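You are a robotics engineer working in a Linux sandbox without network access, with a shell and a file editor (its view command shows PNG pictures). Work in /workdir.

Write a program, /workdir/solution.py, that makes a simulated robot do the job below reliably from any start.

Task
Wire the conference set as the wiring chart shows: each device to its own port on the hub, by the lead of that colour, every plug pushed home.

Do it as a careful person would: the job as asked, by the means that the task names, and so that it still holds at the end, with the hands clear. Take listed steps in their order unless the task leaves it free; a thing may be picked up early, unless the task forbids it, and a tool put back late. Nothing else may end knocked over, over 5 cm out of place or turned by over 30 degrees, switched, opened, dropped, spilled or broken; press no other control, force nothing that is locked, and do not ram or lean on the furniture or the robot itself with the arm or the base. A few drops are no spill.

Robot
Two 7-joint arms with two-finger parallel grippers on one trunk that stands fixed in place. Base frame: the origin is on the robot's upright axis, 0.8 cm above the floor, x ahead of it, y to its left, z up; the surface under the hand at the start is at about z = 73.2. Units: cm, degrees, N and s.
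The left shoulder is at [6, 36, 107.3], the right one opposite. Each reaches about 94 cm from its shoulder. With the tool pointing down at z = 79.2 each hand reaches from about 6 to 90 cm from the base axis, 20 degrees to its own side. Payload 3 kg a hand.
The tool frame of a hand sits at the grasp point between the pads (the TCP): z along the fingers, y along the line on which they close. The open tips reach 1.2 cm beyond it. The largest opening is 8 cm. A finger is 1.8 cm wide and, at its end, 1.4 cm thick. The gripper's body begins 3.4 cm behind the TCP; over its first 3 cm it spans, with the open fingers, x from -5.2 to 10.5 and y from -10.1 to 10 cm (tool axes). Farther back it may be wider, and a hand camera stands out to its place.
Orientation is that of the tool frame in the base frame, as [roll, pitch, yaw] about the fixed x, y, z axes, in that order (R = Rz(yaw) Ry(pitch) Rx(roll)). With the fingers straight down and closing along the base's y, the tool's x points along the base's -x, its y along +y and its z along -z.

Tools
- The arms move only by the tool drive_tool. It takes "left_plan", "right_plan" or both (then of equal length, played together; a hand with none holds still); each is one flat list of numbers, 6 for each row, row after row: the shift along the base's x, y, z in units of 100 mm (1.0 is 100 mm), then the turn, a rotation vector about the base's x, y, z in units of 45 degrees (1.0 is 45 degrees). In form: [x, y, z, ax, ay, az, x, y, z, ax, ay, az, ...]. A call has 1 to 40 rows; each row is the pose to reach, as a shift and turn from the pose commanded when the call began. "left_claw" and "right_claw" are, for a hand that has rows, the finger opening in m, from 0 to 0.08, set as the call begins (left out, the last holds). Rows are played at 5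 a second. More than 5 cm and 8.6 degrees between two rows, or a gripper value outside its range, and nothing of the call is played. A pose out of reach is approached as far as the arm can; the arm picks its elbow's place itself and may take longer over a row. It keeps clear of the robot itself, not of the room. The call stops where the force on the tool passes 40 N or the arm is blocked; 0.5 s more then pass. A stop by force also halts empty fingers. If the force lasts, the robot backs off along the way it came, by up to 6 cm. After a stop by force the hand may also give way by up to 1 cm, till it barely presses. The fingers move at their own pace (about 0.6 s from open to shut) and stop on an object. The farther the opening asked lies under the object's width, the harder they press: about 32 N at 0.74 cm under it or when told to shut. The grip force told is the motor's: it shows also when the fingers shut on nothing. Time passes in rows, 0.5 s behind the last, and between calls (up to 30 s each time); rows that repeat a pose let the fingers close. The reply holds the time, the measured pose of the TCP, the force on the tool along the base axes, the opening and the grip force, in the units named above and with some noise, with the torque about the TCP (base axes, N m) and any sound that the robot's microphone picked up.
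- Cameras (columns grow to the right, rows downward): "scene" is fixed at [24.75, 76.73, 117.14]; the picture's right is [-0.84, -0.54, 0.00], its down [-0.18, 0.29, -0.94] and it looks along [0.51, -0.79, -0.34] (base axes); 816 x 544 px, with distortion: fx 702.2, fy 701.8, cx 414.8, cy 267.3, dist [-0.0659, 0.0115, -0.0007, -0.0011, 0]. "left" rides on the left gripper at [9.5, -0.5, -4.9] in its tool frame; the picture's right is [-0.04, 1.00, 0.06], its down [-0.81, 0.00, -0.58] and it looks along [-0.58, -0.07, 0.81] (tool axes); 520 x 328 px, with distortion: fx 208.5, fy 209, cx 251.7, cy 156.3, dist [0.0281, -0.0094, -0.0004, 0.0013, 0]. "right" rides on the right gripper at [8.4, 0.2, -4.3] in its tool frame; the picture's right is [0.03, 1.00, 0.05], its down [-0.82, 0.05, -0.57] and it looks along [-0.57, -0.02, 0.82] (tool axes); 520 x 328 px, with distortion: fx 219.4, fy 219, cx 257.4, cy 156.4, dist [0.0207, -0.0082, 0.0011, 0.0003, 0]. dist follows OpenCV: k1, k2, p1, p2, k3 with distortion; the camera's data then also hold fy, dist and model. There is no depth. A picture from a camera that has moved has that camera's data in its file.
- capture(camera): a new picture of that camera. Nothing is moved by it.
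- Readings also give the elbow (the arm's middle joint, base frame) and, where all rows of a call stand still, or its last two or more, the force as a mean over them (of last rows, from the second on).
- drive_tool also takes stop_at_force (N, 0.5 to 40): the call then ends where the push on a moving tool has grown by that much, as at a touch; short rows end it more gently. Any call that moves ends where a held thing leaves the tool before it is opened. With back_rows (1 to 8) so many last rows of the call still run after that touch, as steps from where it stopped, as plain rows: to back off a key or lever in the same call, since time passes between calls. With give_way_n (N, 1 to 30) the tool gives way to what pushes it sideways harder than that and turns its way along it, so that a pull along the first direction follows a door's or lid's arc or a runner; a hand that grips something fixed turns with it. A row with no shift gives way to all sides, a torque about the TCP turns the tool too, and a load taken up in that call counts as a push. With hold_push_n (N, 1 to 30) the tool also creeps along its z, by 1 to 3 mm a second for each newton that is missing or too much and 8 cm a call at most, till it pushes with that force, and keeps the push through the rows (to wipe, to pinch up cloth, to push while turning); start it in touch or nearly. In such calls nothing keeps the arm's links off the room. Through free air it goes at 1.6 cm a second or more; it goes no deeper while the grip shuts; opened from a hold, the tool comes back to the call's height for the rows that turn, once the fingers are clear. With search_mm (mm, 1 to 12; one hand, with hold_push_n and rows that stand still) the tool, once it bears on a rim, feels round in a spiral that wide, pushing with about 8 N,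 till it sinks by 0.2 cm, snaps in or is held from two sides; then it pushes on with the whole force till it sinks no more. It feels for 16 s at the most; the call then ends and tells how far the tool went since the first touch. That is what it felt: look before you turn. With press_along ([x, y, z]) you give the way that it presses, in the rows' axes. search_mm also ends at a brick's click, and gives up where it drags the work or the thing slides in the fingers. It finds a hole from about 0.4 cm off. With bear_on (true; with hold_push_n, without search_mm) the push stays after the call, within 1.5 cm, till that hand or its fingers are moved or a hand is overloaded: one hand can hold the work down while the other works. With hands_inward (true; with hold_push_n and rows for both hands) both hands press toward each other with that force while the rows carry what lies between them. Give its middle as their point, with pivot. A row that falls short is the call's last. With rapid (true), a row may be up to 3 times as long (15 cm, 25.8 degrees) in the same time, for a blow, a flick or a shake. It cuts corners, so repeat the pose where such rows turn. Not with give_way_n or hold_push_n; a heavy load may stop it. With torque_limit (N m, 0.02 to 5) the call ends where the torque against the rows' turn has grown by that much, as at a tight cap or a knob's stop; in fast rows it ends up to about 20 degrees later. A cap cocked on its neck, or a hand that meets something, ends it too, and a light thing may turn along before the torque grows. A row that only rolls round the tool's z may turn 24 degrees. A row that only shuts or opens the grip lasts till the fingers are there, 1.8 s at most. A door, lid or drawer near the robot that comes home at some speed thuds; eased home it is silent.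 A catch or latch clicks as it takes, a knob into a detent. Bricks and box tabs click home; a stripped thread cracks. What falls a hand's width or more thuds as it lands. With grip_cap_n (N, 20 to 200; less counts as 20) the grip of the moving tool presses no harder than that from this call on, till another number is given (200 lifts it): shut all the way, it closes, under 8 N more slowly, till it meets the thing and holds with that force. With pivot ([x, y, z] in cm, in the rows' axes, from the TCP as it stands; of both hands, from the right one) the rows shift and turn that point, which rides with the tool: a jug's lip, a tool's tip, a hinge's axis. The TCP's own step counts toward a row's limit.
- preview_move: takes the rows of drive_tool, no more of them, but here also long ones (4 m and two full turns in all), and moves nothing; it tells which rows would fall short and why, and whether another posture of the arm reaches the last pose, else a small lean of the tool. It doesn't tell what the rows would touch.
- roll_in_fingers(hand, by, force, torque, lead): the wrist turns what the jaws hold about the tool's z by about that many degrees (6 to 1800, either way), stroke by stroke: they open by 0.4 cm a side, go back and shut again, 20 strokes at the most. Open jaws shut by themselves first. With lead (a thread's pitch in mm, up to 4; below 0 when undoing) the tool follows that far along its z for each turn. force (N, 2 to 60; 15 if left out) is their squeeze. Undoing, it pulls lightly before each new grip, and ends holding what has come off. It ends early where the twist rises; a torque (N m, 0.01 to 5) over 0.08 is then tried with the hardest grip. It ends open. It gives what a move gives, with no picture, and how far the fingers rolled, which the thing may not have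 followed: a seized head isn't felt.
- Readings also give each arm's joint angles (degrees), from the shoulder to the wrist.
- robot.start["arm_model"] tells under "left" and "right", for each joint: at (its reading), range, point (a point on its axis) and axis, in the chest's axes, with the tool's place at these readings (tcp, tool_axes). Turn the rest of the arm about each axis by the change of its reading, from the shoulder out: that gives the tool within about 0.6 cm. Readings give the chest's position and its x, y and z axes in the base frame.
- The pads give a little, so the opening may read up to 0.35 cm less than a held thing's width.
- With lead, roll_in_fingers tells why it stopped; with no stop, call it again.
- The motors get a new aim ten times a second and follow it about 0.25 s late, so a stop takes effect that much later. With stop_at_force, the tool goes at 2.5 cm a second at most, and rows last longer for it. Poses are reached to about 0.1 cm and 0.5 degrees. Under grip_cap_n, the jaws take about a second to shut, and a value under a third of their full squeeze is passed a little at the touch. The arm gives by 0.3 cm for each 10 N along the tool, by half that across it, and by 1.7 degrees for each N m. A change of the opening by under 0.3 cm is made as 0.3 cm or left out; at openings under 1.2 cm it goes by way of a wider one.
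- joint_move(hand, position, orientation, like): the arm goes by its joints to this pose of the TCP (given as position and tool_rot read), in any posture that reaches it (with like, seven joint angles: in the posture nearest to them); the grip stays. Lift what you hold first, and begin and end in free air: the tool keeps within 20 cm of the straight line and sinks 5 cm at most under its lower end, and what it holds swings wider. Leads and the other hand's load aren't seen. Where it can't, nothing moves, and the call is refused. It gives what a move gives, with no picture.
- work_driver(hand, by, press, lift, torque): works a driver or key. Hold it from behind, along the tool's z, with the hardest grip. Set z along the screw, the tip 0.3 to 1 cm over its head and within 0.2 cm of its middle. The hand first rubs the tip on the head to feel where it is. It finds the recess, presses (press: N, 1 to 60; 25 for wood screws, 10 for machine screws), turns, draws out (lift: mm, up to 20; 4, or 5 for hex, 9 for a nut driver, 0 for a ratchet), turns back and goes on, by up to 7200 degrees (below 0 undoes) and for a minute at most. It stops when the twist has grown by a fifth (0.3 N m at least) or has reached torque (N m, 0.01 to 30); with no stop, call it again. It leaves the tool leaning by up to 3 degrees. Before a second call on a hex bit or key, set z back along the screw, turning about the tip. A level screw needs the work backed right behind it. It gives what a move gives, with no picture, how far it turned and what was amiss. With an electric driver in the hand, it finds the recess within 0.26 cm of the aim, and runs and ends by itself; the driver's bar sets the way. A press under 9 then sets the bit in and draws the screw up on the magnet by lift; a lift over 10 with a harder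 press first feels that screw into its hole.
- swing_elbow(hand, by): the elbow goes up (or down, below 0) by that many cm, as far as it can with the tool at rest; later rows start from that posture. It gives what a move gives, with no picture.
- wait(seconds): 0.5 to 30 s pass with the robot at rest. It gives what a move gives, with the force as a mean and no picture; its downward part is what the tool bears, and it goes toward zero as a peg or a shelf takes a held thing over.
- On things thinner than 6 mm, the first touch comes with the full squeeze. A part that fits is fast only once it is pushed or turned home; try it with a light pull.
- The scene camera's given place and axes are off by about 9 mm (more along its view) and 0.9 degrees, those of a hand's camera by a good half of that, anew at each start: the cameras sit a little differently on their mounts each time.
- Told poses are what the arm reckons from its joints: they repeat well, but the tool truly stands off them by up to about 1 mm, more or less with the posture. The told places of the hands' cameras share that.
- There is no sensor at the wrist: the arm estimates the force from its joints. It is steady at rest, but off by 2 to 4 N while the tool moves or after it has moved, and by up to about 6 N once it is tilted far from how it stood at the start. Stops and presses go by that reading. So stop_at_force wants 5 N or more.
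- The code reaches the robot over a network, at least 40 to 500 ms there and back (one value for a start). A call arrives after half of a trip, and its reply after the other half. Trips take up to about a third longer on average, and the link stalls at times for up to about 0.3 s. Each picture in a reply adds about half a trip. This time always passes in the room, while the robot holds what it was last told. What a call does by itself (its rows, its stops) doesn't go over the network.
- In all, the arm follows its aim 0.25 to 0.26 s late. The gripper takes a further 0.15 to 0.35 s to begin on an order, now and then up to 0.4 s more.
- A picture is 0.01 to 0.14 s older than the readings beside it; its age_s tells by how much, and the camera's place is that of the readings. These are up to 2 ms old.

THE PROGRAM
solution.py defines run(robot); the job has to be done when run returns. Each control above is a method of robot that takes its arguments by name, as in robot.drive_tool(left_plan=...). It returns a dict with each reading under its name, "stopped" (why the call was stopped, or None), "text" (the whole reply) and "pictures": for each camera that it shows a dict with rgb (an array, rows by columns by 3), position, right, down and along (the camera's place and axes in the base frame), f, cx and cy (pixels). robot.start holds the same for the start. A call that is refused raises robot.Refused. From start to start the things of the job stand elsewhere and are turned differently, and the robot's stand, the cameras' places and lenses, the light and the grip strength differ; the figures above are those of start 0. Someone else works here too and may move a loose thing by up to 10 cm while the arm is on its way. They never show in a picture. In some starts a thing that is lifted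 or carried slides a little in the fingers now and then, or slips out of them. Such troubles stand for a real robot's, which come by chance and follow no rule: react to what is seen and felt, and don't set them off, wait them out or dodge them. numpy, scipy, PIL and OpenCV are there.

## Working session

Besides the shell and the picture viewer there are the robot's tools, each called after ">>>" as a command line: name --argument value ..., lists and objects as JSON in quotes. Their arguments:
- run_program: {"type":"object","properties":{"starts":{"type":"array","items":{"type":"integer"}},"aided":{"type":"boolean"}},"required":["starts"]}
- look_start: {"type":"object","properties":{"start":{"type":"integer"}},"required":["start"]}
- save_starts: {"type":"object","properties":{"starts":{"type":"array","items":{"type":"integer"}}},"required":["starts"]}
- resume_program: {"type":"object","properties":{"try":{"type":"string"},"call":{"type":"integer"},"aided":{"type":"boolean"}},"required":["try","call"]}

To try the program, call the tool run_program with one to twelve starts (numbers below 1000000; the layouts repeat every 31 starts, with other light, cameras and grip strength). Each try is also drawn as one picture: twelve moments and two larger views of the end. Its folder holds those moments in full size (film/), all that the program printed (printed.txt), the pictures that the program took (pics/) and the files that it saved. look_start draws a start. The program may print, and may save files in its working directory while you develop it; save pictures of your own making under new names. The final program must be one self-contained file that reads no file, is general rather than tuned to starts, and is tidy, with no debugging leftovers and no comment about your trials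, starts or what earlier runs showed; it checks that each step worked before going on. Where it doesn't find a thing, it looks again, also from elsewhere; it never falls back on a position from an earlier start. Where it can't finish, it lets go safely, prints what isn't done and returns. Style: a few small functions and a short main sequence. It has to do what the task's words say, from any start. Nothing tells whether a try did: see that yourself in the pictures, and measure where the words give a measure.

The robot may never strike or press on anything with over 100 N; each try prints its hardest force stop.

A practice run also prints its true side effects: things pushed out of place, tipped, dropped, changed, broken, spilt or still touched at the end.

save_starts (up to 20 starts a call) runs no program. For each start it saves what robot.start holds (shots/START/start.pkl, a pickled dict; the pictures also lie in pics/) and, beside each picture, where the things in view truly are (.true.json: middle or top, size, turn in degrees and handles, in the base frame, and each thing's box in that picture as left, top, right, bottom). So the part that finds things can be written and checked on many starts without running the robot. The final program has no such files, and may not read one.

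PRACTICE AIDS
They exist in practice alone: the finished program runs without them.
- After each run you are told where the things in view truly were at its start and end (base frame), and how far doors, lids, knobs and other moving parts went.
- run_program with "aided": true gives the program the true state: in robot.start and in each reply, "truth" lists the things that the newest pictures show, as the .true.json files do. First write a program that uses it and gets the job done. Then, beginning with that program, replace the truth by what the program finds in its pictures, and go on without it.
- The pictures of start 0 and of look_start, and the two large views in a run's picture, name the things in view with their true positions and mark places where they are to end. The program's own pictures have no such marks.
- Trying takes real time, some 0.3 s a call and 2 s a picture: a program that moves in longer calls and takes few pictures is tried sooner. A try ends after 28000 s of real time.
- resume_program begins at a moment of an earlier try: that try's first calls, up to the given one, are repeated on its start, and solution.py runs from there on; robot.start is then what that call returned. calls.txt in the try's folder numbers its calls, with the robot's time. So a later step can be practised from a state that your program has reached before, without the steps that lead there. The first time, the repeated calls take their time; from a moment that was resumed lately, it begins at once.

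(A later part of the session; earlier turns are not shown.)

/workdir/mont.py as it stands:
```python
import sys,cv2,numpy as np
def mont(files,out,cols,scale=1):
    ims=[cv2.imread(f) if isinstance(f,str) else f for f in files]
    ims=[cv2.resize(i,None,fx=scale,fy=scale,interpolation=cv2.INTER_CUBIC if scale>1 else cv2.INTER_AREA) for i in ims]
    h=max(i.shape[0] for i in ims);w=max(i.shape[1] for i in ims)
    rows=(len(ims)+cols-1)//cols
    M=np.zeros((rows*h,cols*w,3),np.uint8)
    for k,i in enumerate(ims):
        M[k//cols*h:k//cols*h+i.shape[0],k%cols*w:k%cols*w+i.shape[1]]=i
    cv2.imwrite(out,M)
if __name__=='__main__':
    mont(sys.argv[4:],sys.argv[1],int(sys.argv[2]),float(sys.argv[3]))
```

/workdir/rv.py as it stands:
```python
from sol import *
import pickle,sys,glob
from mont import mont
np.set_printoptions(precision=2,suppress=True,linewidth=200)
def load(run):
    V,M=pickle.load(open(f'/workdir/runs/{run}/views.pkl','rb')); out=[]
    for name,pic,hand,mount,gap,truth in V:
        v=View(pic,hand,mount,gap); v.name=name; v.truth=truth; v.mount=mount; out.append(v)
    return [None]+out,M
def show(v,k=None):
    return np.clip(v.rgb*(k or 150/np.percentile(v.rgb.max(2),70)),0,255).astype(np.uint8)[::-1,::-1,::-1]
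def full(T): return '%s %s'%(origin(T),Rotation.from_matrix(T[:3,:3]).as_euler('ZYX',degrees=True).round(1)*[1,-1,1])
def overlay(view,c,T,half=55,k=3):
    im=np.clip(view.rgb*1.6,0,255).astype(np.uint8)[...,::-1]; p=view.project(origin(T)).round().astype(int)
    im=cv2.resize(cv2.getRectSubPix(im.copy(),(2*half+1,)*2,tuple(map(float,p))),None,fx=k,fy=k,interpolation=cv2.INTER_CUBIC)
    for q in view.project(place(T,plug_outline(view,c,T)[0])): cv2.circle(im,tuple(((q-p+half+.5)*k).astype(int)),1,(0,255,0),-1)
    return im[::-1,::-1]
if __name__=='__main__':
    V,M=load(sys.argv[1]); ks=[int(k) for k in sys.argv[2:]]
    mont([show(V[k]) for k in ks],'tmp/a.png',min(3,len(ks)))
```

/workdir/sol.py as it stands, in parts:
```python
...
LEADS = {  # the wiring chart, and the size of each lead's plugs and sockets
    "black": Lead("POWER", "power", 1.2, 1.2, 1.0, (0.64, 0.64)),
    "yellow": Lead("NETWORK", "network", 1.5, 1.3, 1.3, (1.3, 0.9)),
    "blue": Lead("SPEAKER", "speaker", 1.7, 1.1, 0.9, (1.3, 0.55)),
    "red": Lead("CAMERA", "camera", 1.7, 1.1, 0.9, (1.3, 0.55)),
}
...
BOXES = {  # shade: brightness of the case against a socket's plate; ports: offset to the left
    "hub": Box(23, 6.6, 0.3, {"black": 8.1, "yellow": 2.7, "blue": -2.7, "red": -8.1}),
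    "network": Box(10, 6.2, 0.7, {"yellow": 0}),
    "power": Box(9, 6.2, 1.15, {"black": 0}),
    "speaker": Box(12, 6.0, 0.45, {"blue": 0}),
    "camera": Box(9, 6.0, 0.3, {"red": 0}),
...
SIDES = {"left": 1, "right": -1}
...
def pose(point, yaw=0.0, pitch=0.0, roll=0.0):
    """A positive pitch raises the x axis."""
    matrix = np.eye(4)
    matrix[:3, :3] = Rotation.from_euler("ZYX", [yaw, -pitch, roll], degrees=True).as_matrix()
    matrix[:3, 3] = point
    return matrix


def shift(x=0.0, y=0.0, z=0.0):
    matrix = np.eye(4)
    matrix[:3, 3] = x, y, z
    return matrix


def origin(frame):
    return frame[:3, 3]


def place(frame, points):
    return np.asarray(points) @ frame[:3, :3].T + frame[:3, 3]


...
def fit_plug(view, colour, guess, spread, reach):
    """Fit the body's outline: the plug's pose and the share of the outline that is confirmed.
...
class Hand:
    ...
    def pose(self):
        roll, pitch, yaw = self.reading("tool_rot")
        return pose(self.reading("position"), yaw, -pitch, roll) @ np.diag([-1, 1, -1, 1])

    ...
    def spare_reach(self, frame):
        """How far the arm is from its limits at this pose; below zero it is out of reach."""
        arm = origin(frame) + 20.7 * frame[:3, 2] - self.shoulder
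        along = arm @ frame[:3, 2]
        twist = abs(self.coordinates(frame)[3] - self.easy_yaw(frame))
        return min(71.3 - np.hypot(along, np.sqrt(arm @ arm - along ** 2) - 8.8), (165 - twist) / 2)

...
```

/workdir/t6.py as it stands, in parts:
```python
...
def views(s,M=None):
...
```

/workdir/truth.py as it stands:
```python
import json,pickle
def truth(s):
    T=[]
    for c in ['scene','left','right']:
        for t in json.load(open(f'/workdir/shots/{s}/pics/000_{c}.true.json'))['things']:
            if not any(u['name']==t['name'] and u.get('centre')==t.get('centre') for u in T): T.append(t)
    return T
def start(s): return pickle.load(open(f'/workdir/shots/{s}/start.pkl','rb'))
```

View /workdir/tmp/a.png

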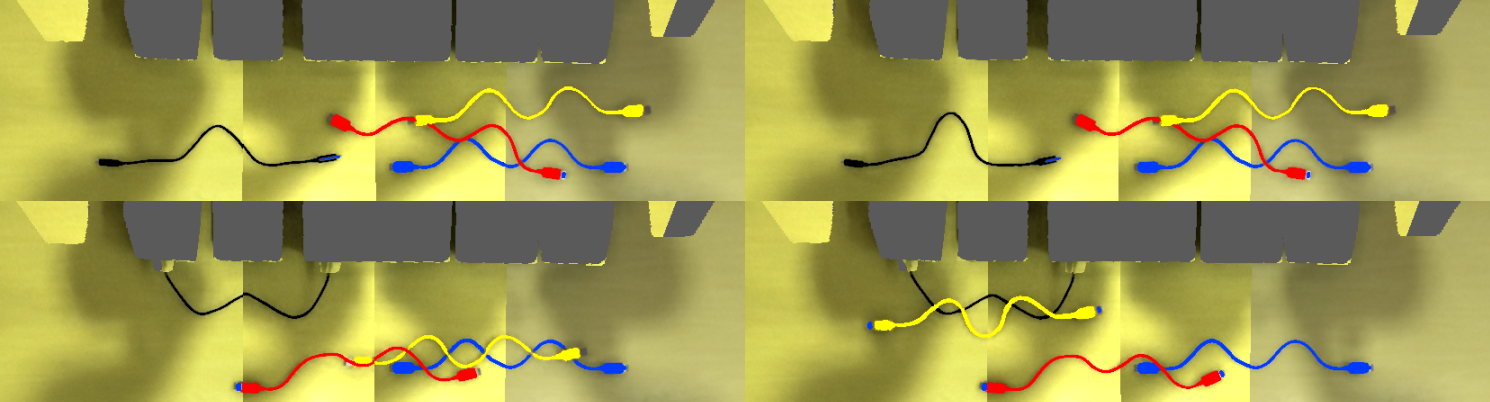

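```bash
cd /workdir && cat > c5.py <<'E'
from rv import *
V,M=load('017_start39'); ims=[]
for k,c in ((129,'red'),(200,'red'),(205,'red'),(210,'red'),(164,'blue'),(112,'yellow'),(170,'blue'),(117,'yellow')):
    v=V[k]; ts=[t for t in v.truth if 'plug' in t['name'] and c in t['name']]
    t=min(ts,key=lambda t:norm(np.array(t['centre'])-origin(v.hand)))
    G=pose(t['centre'],t['yaw']+90)@shift((1-LEADS[c].tip)/2)
    f,m=fit_plug(v,c,G,(1,1,0.05,10,2,1),0.5); f2,m2=fit_plug(v,c,G,(1,1,0.1,10,3,12),0.5)
    print(k,{a:b for a,b in t.items() if a in('centre','size','tilt','foot_top_z')},full(inv(G)@f),round(m,2),full(inv(G)@f2),round(m2,2))
    ims.append(overlay(v,c,f2))
print(t.keys())
mont(ims,'tmp/a.png',4)
E
python3 c5.py
```

```text
129 {'centre': [65.4, 0.3, 74.2], 'size': [1.7, 1.1, 4.9], 'tilt': 86, 'foot_top_z': [73.5, 74.9]} [-0.04 -0.04 -0.04] [-0.6 -2.   0. ] 0.8 [ 0.14 -0.05 -0.14] [-0.1 -5.6 -1.8] 0.87
200 {'centre': [62.4, 20.1, 74.4], 'size': [1.7, 1.1, 4.9], 'tilt': 87, 'foot_top_z': [73.5, 75.2]} [ 0.16 -0.02 -0.03] [-0.1 -1.6  0.2] 0.75 [ 0.22  0.02 -0.11] [ 0.1 -4.3  6.4] 0.84
205 {'centre': [62.4, 20.1, 74.4], 'size': [1.7, 1.1, 4.9], 'tilt': 87, 'foot_top_z': [73.5, 75.3]} [ 0.07 -0.05 -0.04] [-0.2 -1.7  0.2] 0.75 [ 0.15 -0.01 -0.11] [ 0.1 -4.6  5.5] 0.84
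210 {'centre': [68.2, -13.2, 74.3], 'size': [1.7, 1.1, 4.9], 'tilt': 90, 'foot_top_z': [73.5, 75.2]} [ 0.07 -0.06  0.  ] [-1.  -1.   0.5] 0.75 [ 0.15 -0.02 -0.08] [-0.1 -2.5 13. ] 0.86
164 {'centre': [68.5, 0.7, 74.6], 'size': [1.7, 1.1, 4.9], 'tilt': 73, 'foot_top_z': [73.3, 75.9]} [-0.37 -0.03 -0.03] [ 1.6 -2.   0.3] 0.66 [-0.25 -0.09 -0.09] [ 0.4 -4.7 -8.1] 0.77
112 {'centre': [64.5, 55.4, 74.7], 'size': [1.5, 1.3, 5.3], 'tilt': 75, 'foot_top_z': [73.2, 76.2]} [-0.2  -0.07 -0.02] [-0.1 -2.  -0.4] 0.73 [-0.12 -0.07 -0.11] [ 0.1 -5.1 -8.7] 0.78
170 {'centre': [72.9, -16.8, 74.1], 'size': [1.7, 1.1, 4.9], 'tilt': 90, 'foot_top_z': [73.5, 74.6]} [ 0.06  0.05 -0.02] [ 0.6 -0.4 -0.1] 0.93 [ 0.05  0.03 -0.03] [ 0.4 -0.4 -2.8] 0.89
117 {'centre': [68.8, 22.4, 74.2], 'size': [1.5, 1.3, 5.3], 'tilt': 90, 'foot_top_z': [73.5, 74.8]} [ 0.06  0.03 -0.04] [ 0.5 -2.5 -0. ] 0.83 [ 0.15  0.03 -0.13] [ 0.6 -3.4 -0.2] 0.94
dict_keys(['name', 'centre', 'size', 'yaw', 'tilt', 'foot_top_z'])
```

View /workdir/tmp/a.png

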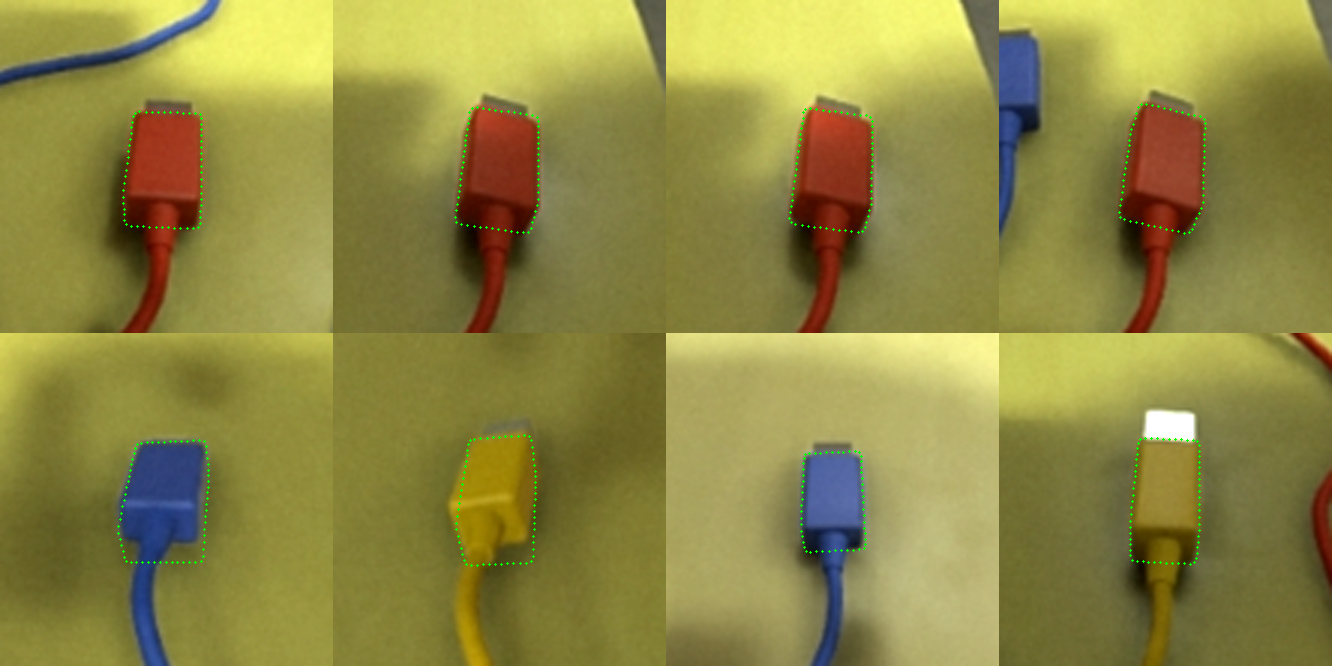

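```bash
cd /workdir && cat > c6.py <<'E'
from rv import *
import re
H=[]
for run in sys.argv[1:]:
    V,M=pickle.load(open(f'runs/{run}/views.pkl','rb')); L=open(f'runs/{run}/log.txt').read().split('\n'); out=run+':'
    for i,l in enumerate(L):
        w=l.split()
        if len(w)>3 and w[2]=='hover':
            k=int(w[1][1:]); c=w[3]; name,pic,hand,mount,gap,truth=V[k-1]
            ts=[t for t in truth if 'plug' in t['name'] and c in t['name']]
            t=min(ts,key=lambda t:norm(np.array(t['centre'])-origin(hand)))
            prev=[x.split()[2] for x in L[:i] if x.split()[2] in('hoist','fetch','loose')][-1]
            g=[x.split()[3] for x in L[i:i+4] if x and x.split()[2]=='grip']
            kind={'hoist':'H','fetch':'F','loose':'I'}[prev]
            out+=' %s%s%s:%d/%.1f/%s'%(kind,c[:3],t['name'][-1] if 0 else '',90-t['tilt'],np.diff(t['foot_top_z'])[0]-LEADS[c].height,g[0] if g else '')
            H.append((run,k,c,V[k-1],t,float(g[0]) if g else 0))
    print(out)
    if '39' in run: print([(t['name'],t['centre'],t['tilt'],t['yaw']) for v in V[-4:] for t in v[5] if 'plug' in t['name'] and ('blue' in t['name'] or 'yellow' in t['name'])][:4])
pickle.dump(H,open('tmp/hover.pkl','wb'))
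E
python3 c6.py 017_start{31,33,35,36,38,39}
```

```text
017_start31: Hred:0/0.0/1.63 Hbla:0/0.0/1.08 Ibla:0/0.1/1.08 Ibla:0/0.3/1.08 Hred:0/0.0/1.63 Hyel:0/-0.0/1.43 Hyel:5/0.5/1.43 Iyel:0/-0.0/1.43 Iyel:6/0.6/1.43 Hred:6/0.5/1.63 Hred:10/0.9/1.63 Iblu:0/0.0/1.63 Iblu:0/0.0/1.63 Hred:16/1.4/1.65 Hred:18/1.5/1.65 Hred:21/1.7/1.65 Hred:23/1.8/1.69 Hred:24/1.9/1.69 Ired:8/0.7/1.63 Ired:10/0.8/1.63
017_start33: Hred:0/-0.0/1.61 Ibla:0/0.1/1.08 Ibla:0/0.1/1.08 Hred:7/0.7/1.65 Hred:10/0.9/1.65 Hred:0/-0.0/1.61 Hyel:0/-0.0/1.44 Hyel:3/0.3/1.44 Iyel:0/-0.0/1.44 Iyel:0/0.1/1.44 Hred:7/0.6/1.65 Hblu:0/-0.0/1.61 Iblu:0/-0.0/1.61 Iblu:2/0.2/1.61 Iblu:2/0.2/1.61 Hred:16/1.3/1.65 Hred:18/1.5/1.65 Hred:22/1.8/1.71 Hred:22/1.8/1.71 Hred:25/1.9/1.65 Fred:9/0.7/1.65 Ired:13/1.0/1.65 Fred:15/1.2/1.65 Ired:22/1.7/1.65 Ired:23/1.8/1.71
017_start35: Hred:0/0.0/1.61 Hbla:0/0.0/1.07 Ibla:0/0.0/1.07 Ibla:0/0.3/1.09 Hyel:3/0.2/1.43 Iyel:0/-0.0/1.43 Iyel:3/0.2/1.43 Hred:5/0.4/1.61 Hblu:0/0.0/1.61 Hblu:0/0.0/1.61 Hblu:0/0.0/1.61 Hblu:7/0.6/1.61 Hred:0/0.0/1.61 Ired:7/0.6/1.61 Ired:4/0.3/1.61 Hblu:15/1.2/1.64 Iblu:0/0.0/1.61 Fblu:6/0.6/1.61 Iblu:14/1.2/1.61
017_start36: Hred:0/-0.0/1.62 Hbla:0/0.0/1.09 Ibla:0/0.0/1.09 Ibla:0/0.3/1.09 Hyel:4/0.4/1.42 Hyel:7/0.7/1.44 Hyel:13/1.2/1.44 Hyel:14/1.3/1.44 Fyel:2/0.2/1.42 Iyel:3/0.3/1.42 Iyel:0/0.3/1.46 Hred:4/0.3/1.63 Hblu:0/-0.0/1.62 Hblu:6/0.5/1.63 Hblu:11/0.9/1.63 Hblu:15/1.3/1.63 Hblu:18/1.4/1.63 Fblu:0/-0.0/1.62 Iblu:0/-0.0/1.62 Fblu:8/0.7/1.63 Fblu:15/1.3/1.63 Fblu:15/1.3/1.63 Fblu:15/1.3/1.63 Iblu:16/1.3/1.63 Hred:8/0.7/1.63 Hred:11/0.9/1.63 Hred:14/1.1/1.63 Hred:15/1.3/1.63 Hred:17/1.4/1.63 Fred:0/-0.0/1.62 Ired:0/-0.0/1.62 Ired:13/1.0/1.63
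017_start38: Hred:0/0.0/1.59 Hbla:0/0.0/1.07 Ibla:0/0.0/1.04 Ibla:0/0.4/1.04 Hred:0/0.0/1.59 Hyel:0/-0.0/1.42 Hyel:5/0.5/1.42 Hyel:7/0.7/1.42 Hyel:8/0.9/1.42 Iyel:0/-0.0/1.42 Iyel:7/0.7/1.42 Hred:5/0.5/1.62 Hred:12/1.0/1.62 Hred:9/0.7/1.62 Hred:16/1.2/1.62 Hred:20/1.6/1.65 Hblu:0/0.0/1.59 Hblu:4/0.4/1.62 Hblu:10/0.8/1.62 Hblu:14/1.1/1.62 Hblu:17/1.4/1.65 Iblu:0/0.0/1.59 Iblu:11/0.9/1.62 Hred:22/1.7/1.71 Hred:25/2.0/1.71 Hred:22/1.7/1.71 Ired:3/0.2/1.59 Ired:6/0.5/1.62
017_start39: Hred:0/-0.0/1.63 Hbla:0/0.0/1.09 Hbla:7/0.8/1.12 Hbla:10/1.0/1.12 Hbla:13/1.3/1.09 Ibla:0/0.0/1.09 Ibla:9/1.1/1.09 Hyel:0/-0.0/1.43 Hyel:1/0.1/1.43 Hyel:6/0.6/1.43 Hyel:14/1.5/1.46 Hyel:15/1.7/1.50 Iyel:0/-0.0/1.43 Iyel:6/0.5/1.43 Hred:4/0.3/1.63 Hblu:0/-0.0/1.63 Hblu:6/0.5/1.63 Hblu:11/0.8/1.63 Hblu:15/1.2/1.63 Hblu:18/1.4/1.63 Fblu:20/1.6/1.67 Iblu:17/1.5/1.67 Iblu:0/-0.0/1.63 Iblu:0/-0.0/1.63 Iblu:0/-0.0/1.63 Iblu:0/-0.0/1.63 Iblu:0/-0.0/1.63 Hred:3/0.6/1.84 Hred:3/0.7/1.80 Hred:0/0.6/1.87 Hred:0/0.6/1.87 Hred:0/0.6/1.84 Ired:0/-0.0/1.63 Ired:7/0.6/1.63 Iblu:0/-0.0/1.63
[('yellow plug', [78.3, 39.6, 77.0], 89, -81.0), ('yellow plug', [81.3, 21.1, 76.9], 90, -81.0), ('blue plug', [81.8, 15.7, 76.9], 90, -80.0), ('blue plug', [84.5, -3.1, 77.0], 89, -80.0)]
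```

```bash
cd /workdir && cat lay2.py | head -40; python3 - <<'E'
import pickle,numpy as np
s=pickle.load(open('/workdir/shots/8/start.pkl','rb'))
m=s['arm_model']['right']
print({k:v for k,v in m.items() if k!='joints'})
for j in m.get('joints',[]): print(j)
E
grep stretched runs/017_start39/log.txt | sed -n '1p;30p;60p' | cut -c1-300
```

```text
from truth import *
import numpy as np,cv2
from mont import mont
C={'red':(0,0,220),'black':(0,0,0),'yellow':(0,190,220),'blue':(220,60,0)}
ims=[]
for s in range(31):
    T=truth(s); im=np.full((125,330,3),235,np.uint8); k=3
    P=np.array([t['centre'][:2] for t in T if 'plug' in t['name']]); c=P.mean(0)
    B=[t for t in T if 'plug' not in t['name'] and 'lead' not in t['name']]
    a=np.radians(np.median([t['yaw']+90 for t in B])) if B else 0
    R=np.array([[np.cos(a),np.sin(a)],[-np.sin(a),np.cos(a)]])
    x0=np.median([(R@(np.array(t['centre'][:2])-c))[0] for t in B])-5.5 if B else 12
    def px(p): q=R@(np.array(p[:2])-c); return (int(165-q[1]*k),int(30-(q[0]-x0)*k))
    for n in C:
        Q=[t['centre'] for t in T if t['name']==n+' plug']
        for q in Q: cv2.circle(im,px(q),4,C[n],-1)
        if len(Q)==2: cv2.line(im,px(Q[0]),px(Q[1]),C[n],2)
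    for t in B:
        p=np.array(t['centre'][:2]); b=np.radians(t['yaw']+90); d=np.array([np.cos(b),np.sin(b)]); l=np.array([-d[1],d[0]])
        w=t['size'][0]/2; cv2.polylines(im,[np.array([px(p+d*5.5*i+l*w*j) for i,j in((1,1),(1,-1),(-1,-1),(-1,1))])],True,(90,90,90),1)
    cv2.putText(im,'%d y%.0f'%(s,c[1]),(3,120),0,.45,(0,0,0)); cv2.rectangle(im,(0,0),(329,124),(0,0,0)); ims.append(im)
mont(ims,'tmp/a.png',5)
{'at': [36.77, -13.25, 5.62, 130.97, 1.42, 62.26, 41.55], 'range': [[-164.0, 164.0], [-99.0, 99.0], [-164.0, 164.0], [6.0, 174.0], [-164.0, 164.0], [-33.0, 179.0], [-209.0, 119.0]], 'point': [[6.0, -36.0, 0.0], [6.0, -36.0, 0.0], [0.2, -40.34, 30.76], [6.12, -34.91, 32.64], [34.27, -9.66, 22.05], [34.27, -9.66, 22.05], [40.86, -3.83, 11.34]], 'axis': [[0.0, 0.0, 1.0], [-0.5987, 0.801, 0.0], [-0.1836, -0.1372, 0.9734], [-0.6721, 0.7401, -0.0224], [0.662, 0.5871, -0.4659], [-0.6637, 0.748, -0.0005], [-0.0001, -0.0008, -1.0]], 'slides': [False, False, False, False, False, False, False], 'tcp': [40.85, -3.83, 1.34], 'tool_axes': [[-1.0, -0.0006, 0.0001], [-0.0006, 1.0, -0.0008], [-0.0001, -0.0008, -1.0]]}
 257 #30 EVENT ['(row 1: the arm is stretched; short by 0.3 cm and 0.0 degrees)'] None <22.64 -20.72 4.49|-0.1 17.3 -0.0>
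2099 #171 EVENT ['(row 1: the arm is stretched; short by 0.3 cm and 0.0 degrees)'] None <22.34 -21.01 4.55|-0.3 15.7 0.4>
2466 #189 EVENT ['(row 1: the arm is stretched; short by 0.3 cm and 0.0 degrees)'] None <22.39 -20.95 4.58|-0.3 16.1 -0.0>
```

```bash
cd /workdir && cat > desks.py <<'E'
from rv import *
from truth import truth
def desk_of(s):
    T=truth(s); B={n:t for t in T for n in BOXES if n in t['name'] and 'yaw' in t}
    P=np.array([t['centre'][:2] for t in B.values()]); u,sv,vt=np.linalg.svd(P-P.mean(0)); d=vt[0]*np.sign(vt[0][1])
    yaw=np.degrees(np.arctan2(-d[0],d[1])); F=pose((*P.mean(0),B['hub']['foot_top_z'][0]),yaw)
    y=place(inv(F),B['hub']['centre'])[1]
    return F@shift(-5.5-22.3,y),B,T
class FH(Hand):
    def __init__(s,name): s.name,s.side=name,SIDES[name]; s.shoulder=np.array([6,36*s.side,107.3])
HANDS=[FH('left'),FH('right')]
if __name__=='__main__':
  for run in ('017_start39','017_start36','017_start31'):
    V,M=pickle.load(open(f'runs/{run}/views.pkl','rb')); print(run,full(M[0][2]),full(desk_of(int(run[-2:])%31)[0]))
    if '39' in run: print('stretched at',HANDS[1].spare_reach(M[0][2]@pose((22.64,-20.72,4.49),0,17.3)),HANDS[1].spare_reach(M[0][2]@pose((22.34,-21,4.55),0,15.7)))
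  for s in range(31):
    D,B,T=desk_of(s); out='%2d %s '%(s,full(D))
    for n,t in B.items():
        y=place(inv(D),t['centre'])[1]
        r=[min(max(h.spare_reach(D@pose((23.4,y+o,4.3),0,L)) for h in HANDS) for o in BOXES[n].ports.values()) for L in (16,22)]
        out+=' %s %.1f/%.1f'%(n[:3],*r) if r[0]<3 else ''
    print(out)
E
python3 desks.py
```

```text
Traceback (most recent call last):
  File "/workdir/desks.py", line 14, in <module>
    V,M=pickle.load(open(f'runs/{run}/views.pkl','rb')); print(run,full(M[0][2]),full(desk_of(int(run[-2:])%31)[0]))
                                                                                      ~~~~~~~^^^^^^^^^^^^^^^^^^
  File "/workdir/desks.py", line 6, in desk_of
    yaw=np.degrees(np.arctan2(-d[0],d[1])); F=pose((*P.mean(0),B['hub']['foot_top_z'][0]),yaw)
                                                               ~^^^^^^^
KeyError: 'hub'
```

```bash
cd /workdir && cat truth.py; python3 -c "
from truth import *
for s in range(31): print(s,[t['name'][:5] for t in truth(s) if 'plug' not in t['name'] and 'lead' not in t['name']],end='; ')
for t in truth(8):
    if 'plug' not in t['name']: print(t)" | cut -c1-2500
```

```text
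import json,pickle
def truth(s):
    T=[]
    for c in ['scene','left','right']:
        for t in json.load(open(f'/workdir/shots/{s}/pics/000_{c}.true.json'))['things']:
            if not any(u['name']==t['name'] and u.get('centre')==t.get('centre') for u in T): T.append(t)
    return T
def start(s): return pickle.load(open(f'/workdir/shots/{s}/start.pkl','rb'))
0 ['netwo', 'confe', 'power', 'camer']; 1 ['speak', 'camer', 'netwo', 'power']; 2 ['netwo', 'camer', 'power', 'speak']; 3 ['power', 'netwo', 'camer', 'speak']; 4 ['power', 'netwo', 'speak']; 5 ['power', 'camer', 'netwo', 'speak']; 6 ['netwo', 'power', 'camer', 'speak']; 7 ['camer', 'speak', 'power', 'netwo']; 8 ['netwo', 'power']; 9 ['netwo', 'power', 'speak', 'confe']; 10 ['netwo', 'speak']; 11 ['camer', 'speak', 'confe']; 12 ['netwo', 'power', 'speak', 'confe']; 13 ['camer', 'speak', 'netwo', 'power']; 14 ['power', 'camer', 'netwo', 'speak']; 15 ['netwo', 'power']; 16 ['speak', 'netwo']; 17 ['netwo', 'power']; 18 ['netwo', 'power', 'confe', 'speak']; 19 ['speak', 'camer', 'confe']; 20 ['camer', 'speak', 'netwo']; 21 ['speak', 'camer', 'confe']; 22 ['camer', 'speak', 'confe']; 23 ['power', 'netwo', 'confe']; 24 ['camer', 'speak', 'netwo', 'confe']; 25 ['netwo', 'power', 'speak', 'camer']; 26 ['camer', 'speak', 'power', 'netwo']; 27 []; 28 ['camer', 'speak', 'confe']; 29 ['camer']; 30 ['netwo', 'power', 'speak', 'confe']; {'name': 'yellow lead', 'centre': [79.0, -7.8, 73.3], 'corners': [[73.8, 6.7, 73.7], [73.8, 6.7, 73.7], [80.2, -23.0, 73.7], [80.2, -23.0, 73.7]], 'top_z': 73.7, 'box': [404, 295, 497, 417]}
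{'name': 'black lead', 'centre': [71.2, 49.9, 73.3], 'corners': [[76.4, 64.3, 73.6], [71.4, 34.4, 73.6], [71.4, 34.4, 73.6], [76.4, 64.3, 73.6]], 'top_z': 73.6, 'box': [301, 101, 348, 195]}
{'name': 'red lead', 'centre': [71.4, 41.8, 73.4], 'corners': [[64.9, 56.4, 73.6], [64.9, 56.4, 73.6], [70.4, 26.5, 73.6], [75.5, 33.8, 73.3]], 'top_z': 73.7, 'box': [290, 135, 367, 224]}
{'name': 'blue lead', 'centre': [70.1, -5.9, 73.3], 'corners': [[65.6, 8.8, 73.6], [65.6, 8.8, 73.6], [70.6, -21.2, 73.6], [70.6, -21.2, 73.6]], 'top_z': 73.6, 'box': [360, 299, 444, 425]}
{'name': 'network box', 'centre': [84.5, 40.4, 76.2], 'size': [10.0, 11.0, 6.2], 'yaw': -73.0, 'tilt': 0, 'foot_top_z': [73.1, 79.3], 'box': [361, 121, 427, 184]}
{'name': 'power unit', 'centre': [81.2, 53.7, 76.2], 'size': [9.0, 11.0, 6.2], 'yaw': -73.0, 'tilt': 0, 'foot_top_z': [73.1, 79.3], 'box': [329, 88, 390, 147]}
```

```bash
cd /workdir && python3 - <<'E'
s=open('desks.py').read()
i=s.index('def desk_of'); j=s.index('class FH')
s=s[:i]+'''Y={'hub':0,'network':20,'power':34,'speaker':-20,'camera':-34}
def desk_of(s):
    T=truth(s); B={n:t for t in T for n in BOXES if n in t['name'] and 'yaw' in t}
    if len(B)<2: return None,B,T
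    P=np.array([t['centre'][:2] for t in B.values()]); Q=np.array([(27.8,Y[n],0) for n in B])
    x=least_squares(lambda x:(place(pose((x[0],x[1],0),x[2]),Q)[:,:2]-P).ravel(),[52,10,0]).x
    return pose((x[0],x[1],list(B.values())[0]['foot_top_z'][0]),np.clip(x[2],-11,11)),B,T
'''+s[j:]
s=s.replace("D,B,T=desk_of(s); out","D,B,T=desk_of(s)\n    if D is None: continue\n    out").replace("for n,t in B.items():\n        y=place(inv(D),t['centre'])[1]","for n,y in Y.items():")
open('desks.py','w').write(s)
E
python3 desks.py
```

```text
017_start39 [58.3  15.09 73.54] [ 9.5 -0.   0. ] [62.37 14.15 73.1 ] [11. -0.  0.]
stretched at -0.616178300422547 -0.6491950178868393
017_start36 [54.86 13.34 73.88] [ 8. -0.  0.] [55.98 12.79 73.7 ] [ 9.4 -0.   0. ]
017_start31 [56.4   5.89 73.27] [-10.  -0.   0.] [57.11  4.67 73.2 ] [-9. -0.  0.]
 0 [57.11  4.67 73.2 ] [-9. -0.  0.]  hub 2.1/3.3
 1 [56.55  5.03 73.7 ] [ 6.9 -0.   0. ]  hub 1.3/2.7
 2 [54.07 14.97 73.2 ] [ 4.8 -0.   0. ] 
 3 [51.7  -1.92 74.4 ] [-0.6 -0.   0. ] 
 4 [53.94 14.38 74.2 ] [11. -0.  0.]  spe 1.8/3.2
 5 [55.98 12.79 73.7 ] [ 9.4 -0.   0. ]  spe 1.2/2.6
 6 [54.01 -4.04 73.6 ] [ 2.7 -0.   0. ] 
 7 [55.81 -4.52 73.2 ] [-8.2 -0.   0. ]  hub 1.8/3.2
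 8 [62.37 14.15 73.1 ] [11. -0.  0.]  hub -1.0/0.3 spe -5.9/-4.4 cam -4.0/-2.6
 9 [51.98 15.25 74.4 ] [ 3.7 -0.   0. ] 
10 [53.23 13.16 73.5 ] [10.1 -0.   0. ] 
11 [54.37 -0.34 73.8 ] [-11.  -0.   0.] 
12 [51.4  12.69 73.3 ] [ 6.1 -0.   0. ] 
13 [51.31  7.95 73.2 ] [11. -0.  0.] 
14 [54.2  -6.12 74.5 ] [-11.  -0.   0.] 
15 [58.58 -5.81 74.2 ] [11. -0.  0.]  hub 1.0/2.1 cam 2.4/3.8
16 [52.5  -3.78 74.1 ] [-0.6 -0.   0. ] 
17 [50.68 20.25 73.6 ] [ 6.2 -0.   0. ] 
18 [49.75 11.62 75.  ] [11. -0.  0.] 
19 [56.13  2.78 73.6 ] [-10.6  -0.    0. ]  hub 2.8/4.2
20 [56.41 -6.45 73.9 ] [-10.4  -0.    0. ]  hub 1.7/2.9 net 2.8/4.2
21 [49.94 23.28 73.3 ] [11. -0.  0.] 
22 [54.55  6.04 74.8 ] [ 7.1 -0.   0. ] 
23 [56.01 -5.47 73.5 ] [ 3.4 -0.   0. ] 
24 [53.67  9.13 74.2 ] [ 8.5 -0.   0. ] 
25 [53.19  7.32 74.3 ] [-3.1 -0.   0. ] 
26 [56.32 -1.54 73.5 ] [-11.  -0.   0.]  hub 2.1/3.5
28 [56.25  2.17 74.  ] [-4.5 -0.   0. ] 
30 [50.   22.26 73.9 ] [11. -0.  0.] 
```

```bash
cd /workdir && for r in runs/017_start3* runs/014_* runs/013_*; do grep -A1 "passed its limit" $r/log.txt | grep -v '^--' | sed -E "s/\(the readings.*one//; s/the force on the tool passed its limit//; s/EVENT \[\] stopped in//; s|^|${r#runs/} |" | cut -c1-140; done | head -60
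```

```text
017_start31  240 #32  row 2 (right hand):  at 46 N  <22.68 -34.52 4.70|-1.4 16.5 -0.6>
017_start31  240 #32 push camera 23.83 [-2.2 -0.6  1.9]
017_start31 1415 #140  row 1 (right hand):  at 44 N  <23.48 -8.34 4.24|-0.3 15.3 -0.3>
017_start31 1415 #140 shove
017_start33  229 #32  row 2 (right hand):  at 40 N  <23.91 -33.13 4.62|0.7 16.8 0.3>
017_start33  229 #32 push camera 25.06 [-1.9  0.6 -0.8]
017_start33 1111 #114  row 2 (right hand):  at 40 N  <23.10 -20.32 4.10|-0.2 14.9 -0.7>
017_start33 1112 #114 shove
017_start33 1675 #167  row 2 (right hand):  at 40 N  <23.77 -32.83 4.37|1.4 14.9 -0.0>
017_start33 1675 #167 home [0.3  0.11 0.11] 5.76 False
017_start35  121 #24  row 2 (left hand):  at 40 N  <23.66 34.38 4.93|-0.5 16.8 0.1>
017_start35  121 #24 push power 24.81 [-1.1 -1.4 -0.2]
017_start36 2000 #164  row 2 (right hand):  at 40 N  <23.71 -20.47 4.34|-1.1 15.2 0.6>
017_start36 2001 #164 shove
017_start36 2031 #164  row 1 (right hand):  at 52 N  <23.77 -20.45 4.36|-0.3 14.0 0.5>
017_start36 2031 #164 shove
017_start38  226 #32  row 2 (right hand):  at 40 N  <23.53 -35.04 4.54|0.5 16.9 0.6>
017_start38  226 #32 push camera 24.68 [-0.9 -0.3 -0.7]
017_start38  885 #95  row 2 (right hand):  at 41 N  <23.21 2.94 4.06|-0.1 14.6 -0.1>
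017_start38  886 #95 shove
017_start38 1661 #163  row 2 (right hand):  at 41 N  <23.66 -19.56 4.25|-0.3 15.8 0.3>
017_start38 1662 #163 shove
013_start33  104 #24  row 2 (left hand):  at 40 N  <23.65 32.44 4.49|-0.5 16.7 -0.4>
013_start33  104 #24 push power 24.80 [ 0.  -0.9 -1.4]
```

```bash
cd /workdir && for s in 31 33 35 38; do echo "== $s"; grep -E " (port|press|search|home|shove|stuck|EVENT) " runs/017_start$s/log.txt | grep -v "stretched" | awk '$1>250' | sed -E "s/\(the readings.*//; s/the force on the tool passed its limit//; s/EVENT \[\] stopped in.*at/STOP/; s/^ *[0-9]+ #[0-9]+ //; s/port ([a-z]+).*/\n\1:/; s/  +/ /g; s/False/F/; s/True/T/" | tr '\n' ' ' | sed -E 's/ +([a-z]+:)/\n\1/g' | cut -c1-260; echo; done
```

```text
== 31

hub: press -0.05 [-11.5 2.9 -0.7] T home [ 0.05 0.01 -0.08] 11.83 T
power: press 0.24 [-17.5 4.1 1.1] F home [ 0.01 0.08 -0.14] 18.49 T
hub: press 0.32 [-13.4 1.6 1.1] F home [ 0.06 -0.01 -0.05] 12.37 T
network: press 0.44 [-12.6 3.4 0.8] F home [ 0.15 -0.01 -0.21] 21.79 T
hub: press 0.44 [-13.4 -0.4 0. ] F home [0.07 0.07 0.01] 16.15 T
speaker: press 0.44 [-13.6 0.5 2.6] F home [-0.11 0.11 -0.02] 12.17 T
hub: press 0.22 [-16. 1.2 4.2] F STOP 44 N  home [ 0.28 -0.03 0.01] -2.65 T
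camera: press 0.29 [-14.1 2.8 0.6] F home [ 0.25 -1.16 -0.11] 35.51 F stuck T press -0.51 [-9.8 2.9 2. ] F home [ 0.28 -0.79 -0.12] 10.22 F stuck T press 0.40 [-7.4 3.1 1.7] T home [-0.55 -0.4 -0.16] 8.00 T 

== 33

hub: press 0.30 [-16.3 1.1 1.4] F home [ 0.12 0.01 -0.08] 22.95 T
power: press 0.22 [-8.8 -1.6 0.6] T home [-0.21 -0.13 0.02] 8.90 T
hub: press 0.14 [-13.4 0.1 0.2] F home [0.1 0.02 0. ] 14.65 T
network: press -0.03 [-9.2 -1.2 0.1] T home [ 0.03 -0. -0.11] 9.25 T
hub: press 0.33 [-14.3 1.3 0.3] F home [ 0.05 -0.02 -0.04] 11.57 T
speaker: press 0.49 [-15.6 -4.8 2.3] F STOP 40 N  home [-0.11 0.04 -0.26] 11.62 F stuck F
speaker: press 0.22 [-15.1 -3.5 0.9] F home [ 0.09 0.02 -0.07] 10.70 T EVENT [] stopped in row 5 (left hand): the held thing left the tool; the commanded pose is now the measured one <6.89 -38.32 5.55|-86.0 14.1 0.0>
hub: press 0.63 [-16.2 1. 4. ] F search [-0.52 -0.11 0.13] F home [ 0.03 -0.09 0.07] 23.54 T
camera: press -0.04 [-17.1 -0.7 4.7] F STOP 40 N  home [0.3 0.11 0.11] 5.76 F stuck T press -0.31 [-13.8 -1.5 2.1] F home [0.38 0.17 0.14] 34.33 F stuck F
camera: press 0.55 [-13.8 -2.3 2.9] F home [0.29 0.15 0.02] 27.70 F stuck T press -0.38 [-11.9 -0.9 1.5] T home [0.37 0.12 0.03] 11.93 T 

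== 35

hub: press -0.03 [-11.4 -1.4 1.4] T home [ 0.03 -0. -0.09] 11.40 T
power: press 0.53 [-15.3 -5.1 -0.2] F home [-0.03 -0.18 0.02] 20.01 T
hub: press 0.74 [-15.9 -1.3 0.3] F home [-0.17 -0.04 -0.02] 23.46 T
network: press 0.10 [-13.8 -3.1 -0.9] F home [ 0.17 0.03 -0.08] 16.61 T EVENT ['(row 15: joint 3, 7 at its end (1 is at the shoulder); short by 1.1 cm and 1.0 degrees)'] None <6.00 -9.09 33.66|109.8 13.8 -0.2> EVENT ['(row 14: joint 3, 7 at its end (1 is at th
hub: press 0.34 [-12.9 -2.1 1.6] F home [ 0.06 -0.05 0.01] 27.66 T
camera: press 0.27 [-13.2 -2.3 -1.2] F home [ 0.22 0.08 -0.06] 15.67 T
hub: press 0.44 [-16.5 -1.1 1.2] F home [-0.07 -0.04 -0.03] 10.24 T
speaker: press 0.43 [-14.7 -3.8 2. ] F home [ 0.27 0.18 -0.25] 35.59 T 

== 38

hub: press 0.52 [-13.1 2.7 1.9] F home [ 0.03 0.08 -0.04] 17.45 T
power: press 0.27 [-13.6 2.5 -0.3] F home [ 0.17 0.01 -0.11] 20.81 T
hub: press 0.70 [-15.7 -0.3 -1.9] F STOP 41 N  home [-0.46 0.16 -0.09] 20.89 F stuck T press 0.50 [-13.7 -2.5 3.3] F home [ 0. 0.08 -0.14] 13.73 T
network: press 0.31 [-12.9 3.6 2.4] F home [ 0.28 -0.04 -0.05] 25.85 T
hub: press 0.08 [-10.3 1.5 0.6] T home [-0.07 0.02 -0.04] 10.41 T
speaker: press 0.23 [-14. 1.8 0.9] F STOP 41 N  home [ 0.11 0.03 -0.03] 20.52 F stuck T press -0.15 [-13.8 2.1 2.8] F home [ 0.3 0.02 -0.05] 21.99 T EVENT [] stopped in row 6 (left hand): the held thing left the tool; the commanded pose is now the measured one
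hub: press 0.48 [-13.3 -0.3 1.5] F home [-0.02 0.08 -0.03] 17.44 T
camera: press -0.34 [-13.5 3.3 -0.6] F home [ 0.69 0.15 -0.03] 14.68 F stuck T press 0.18 [-11.2 -0.1 0.5] T home [-0.18 0.04 -0.04] 11.08 T 
```

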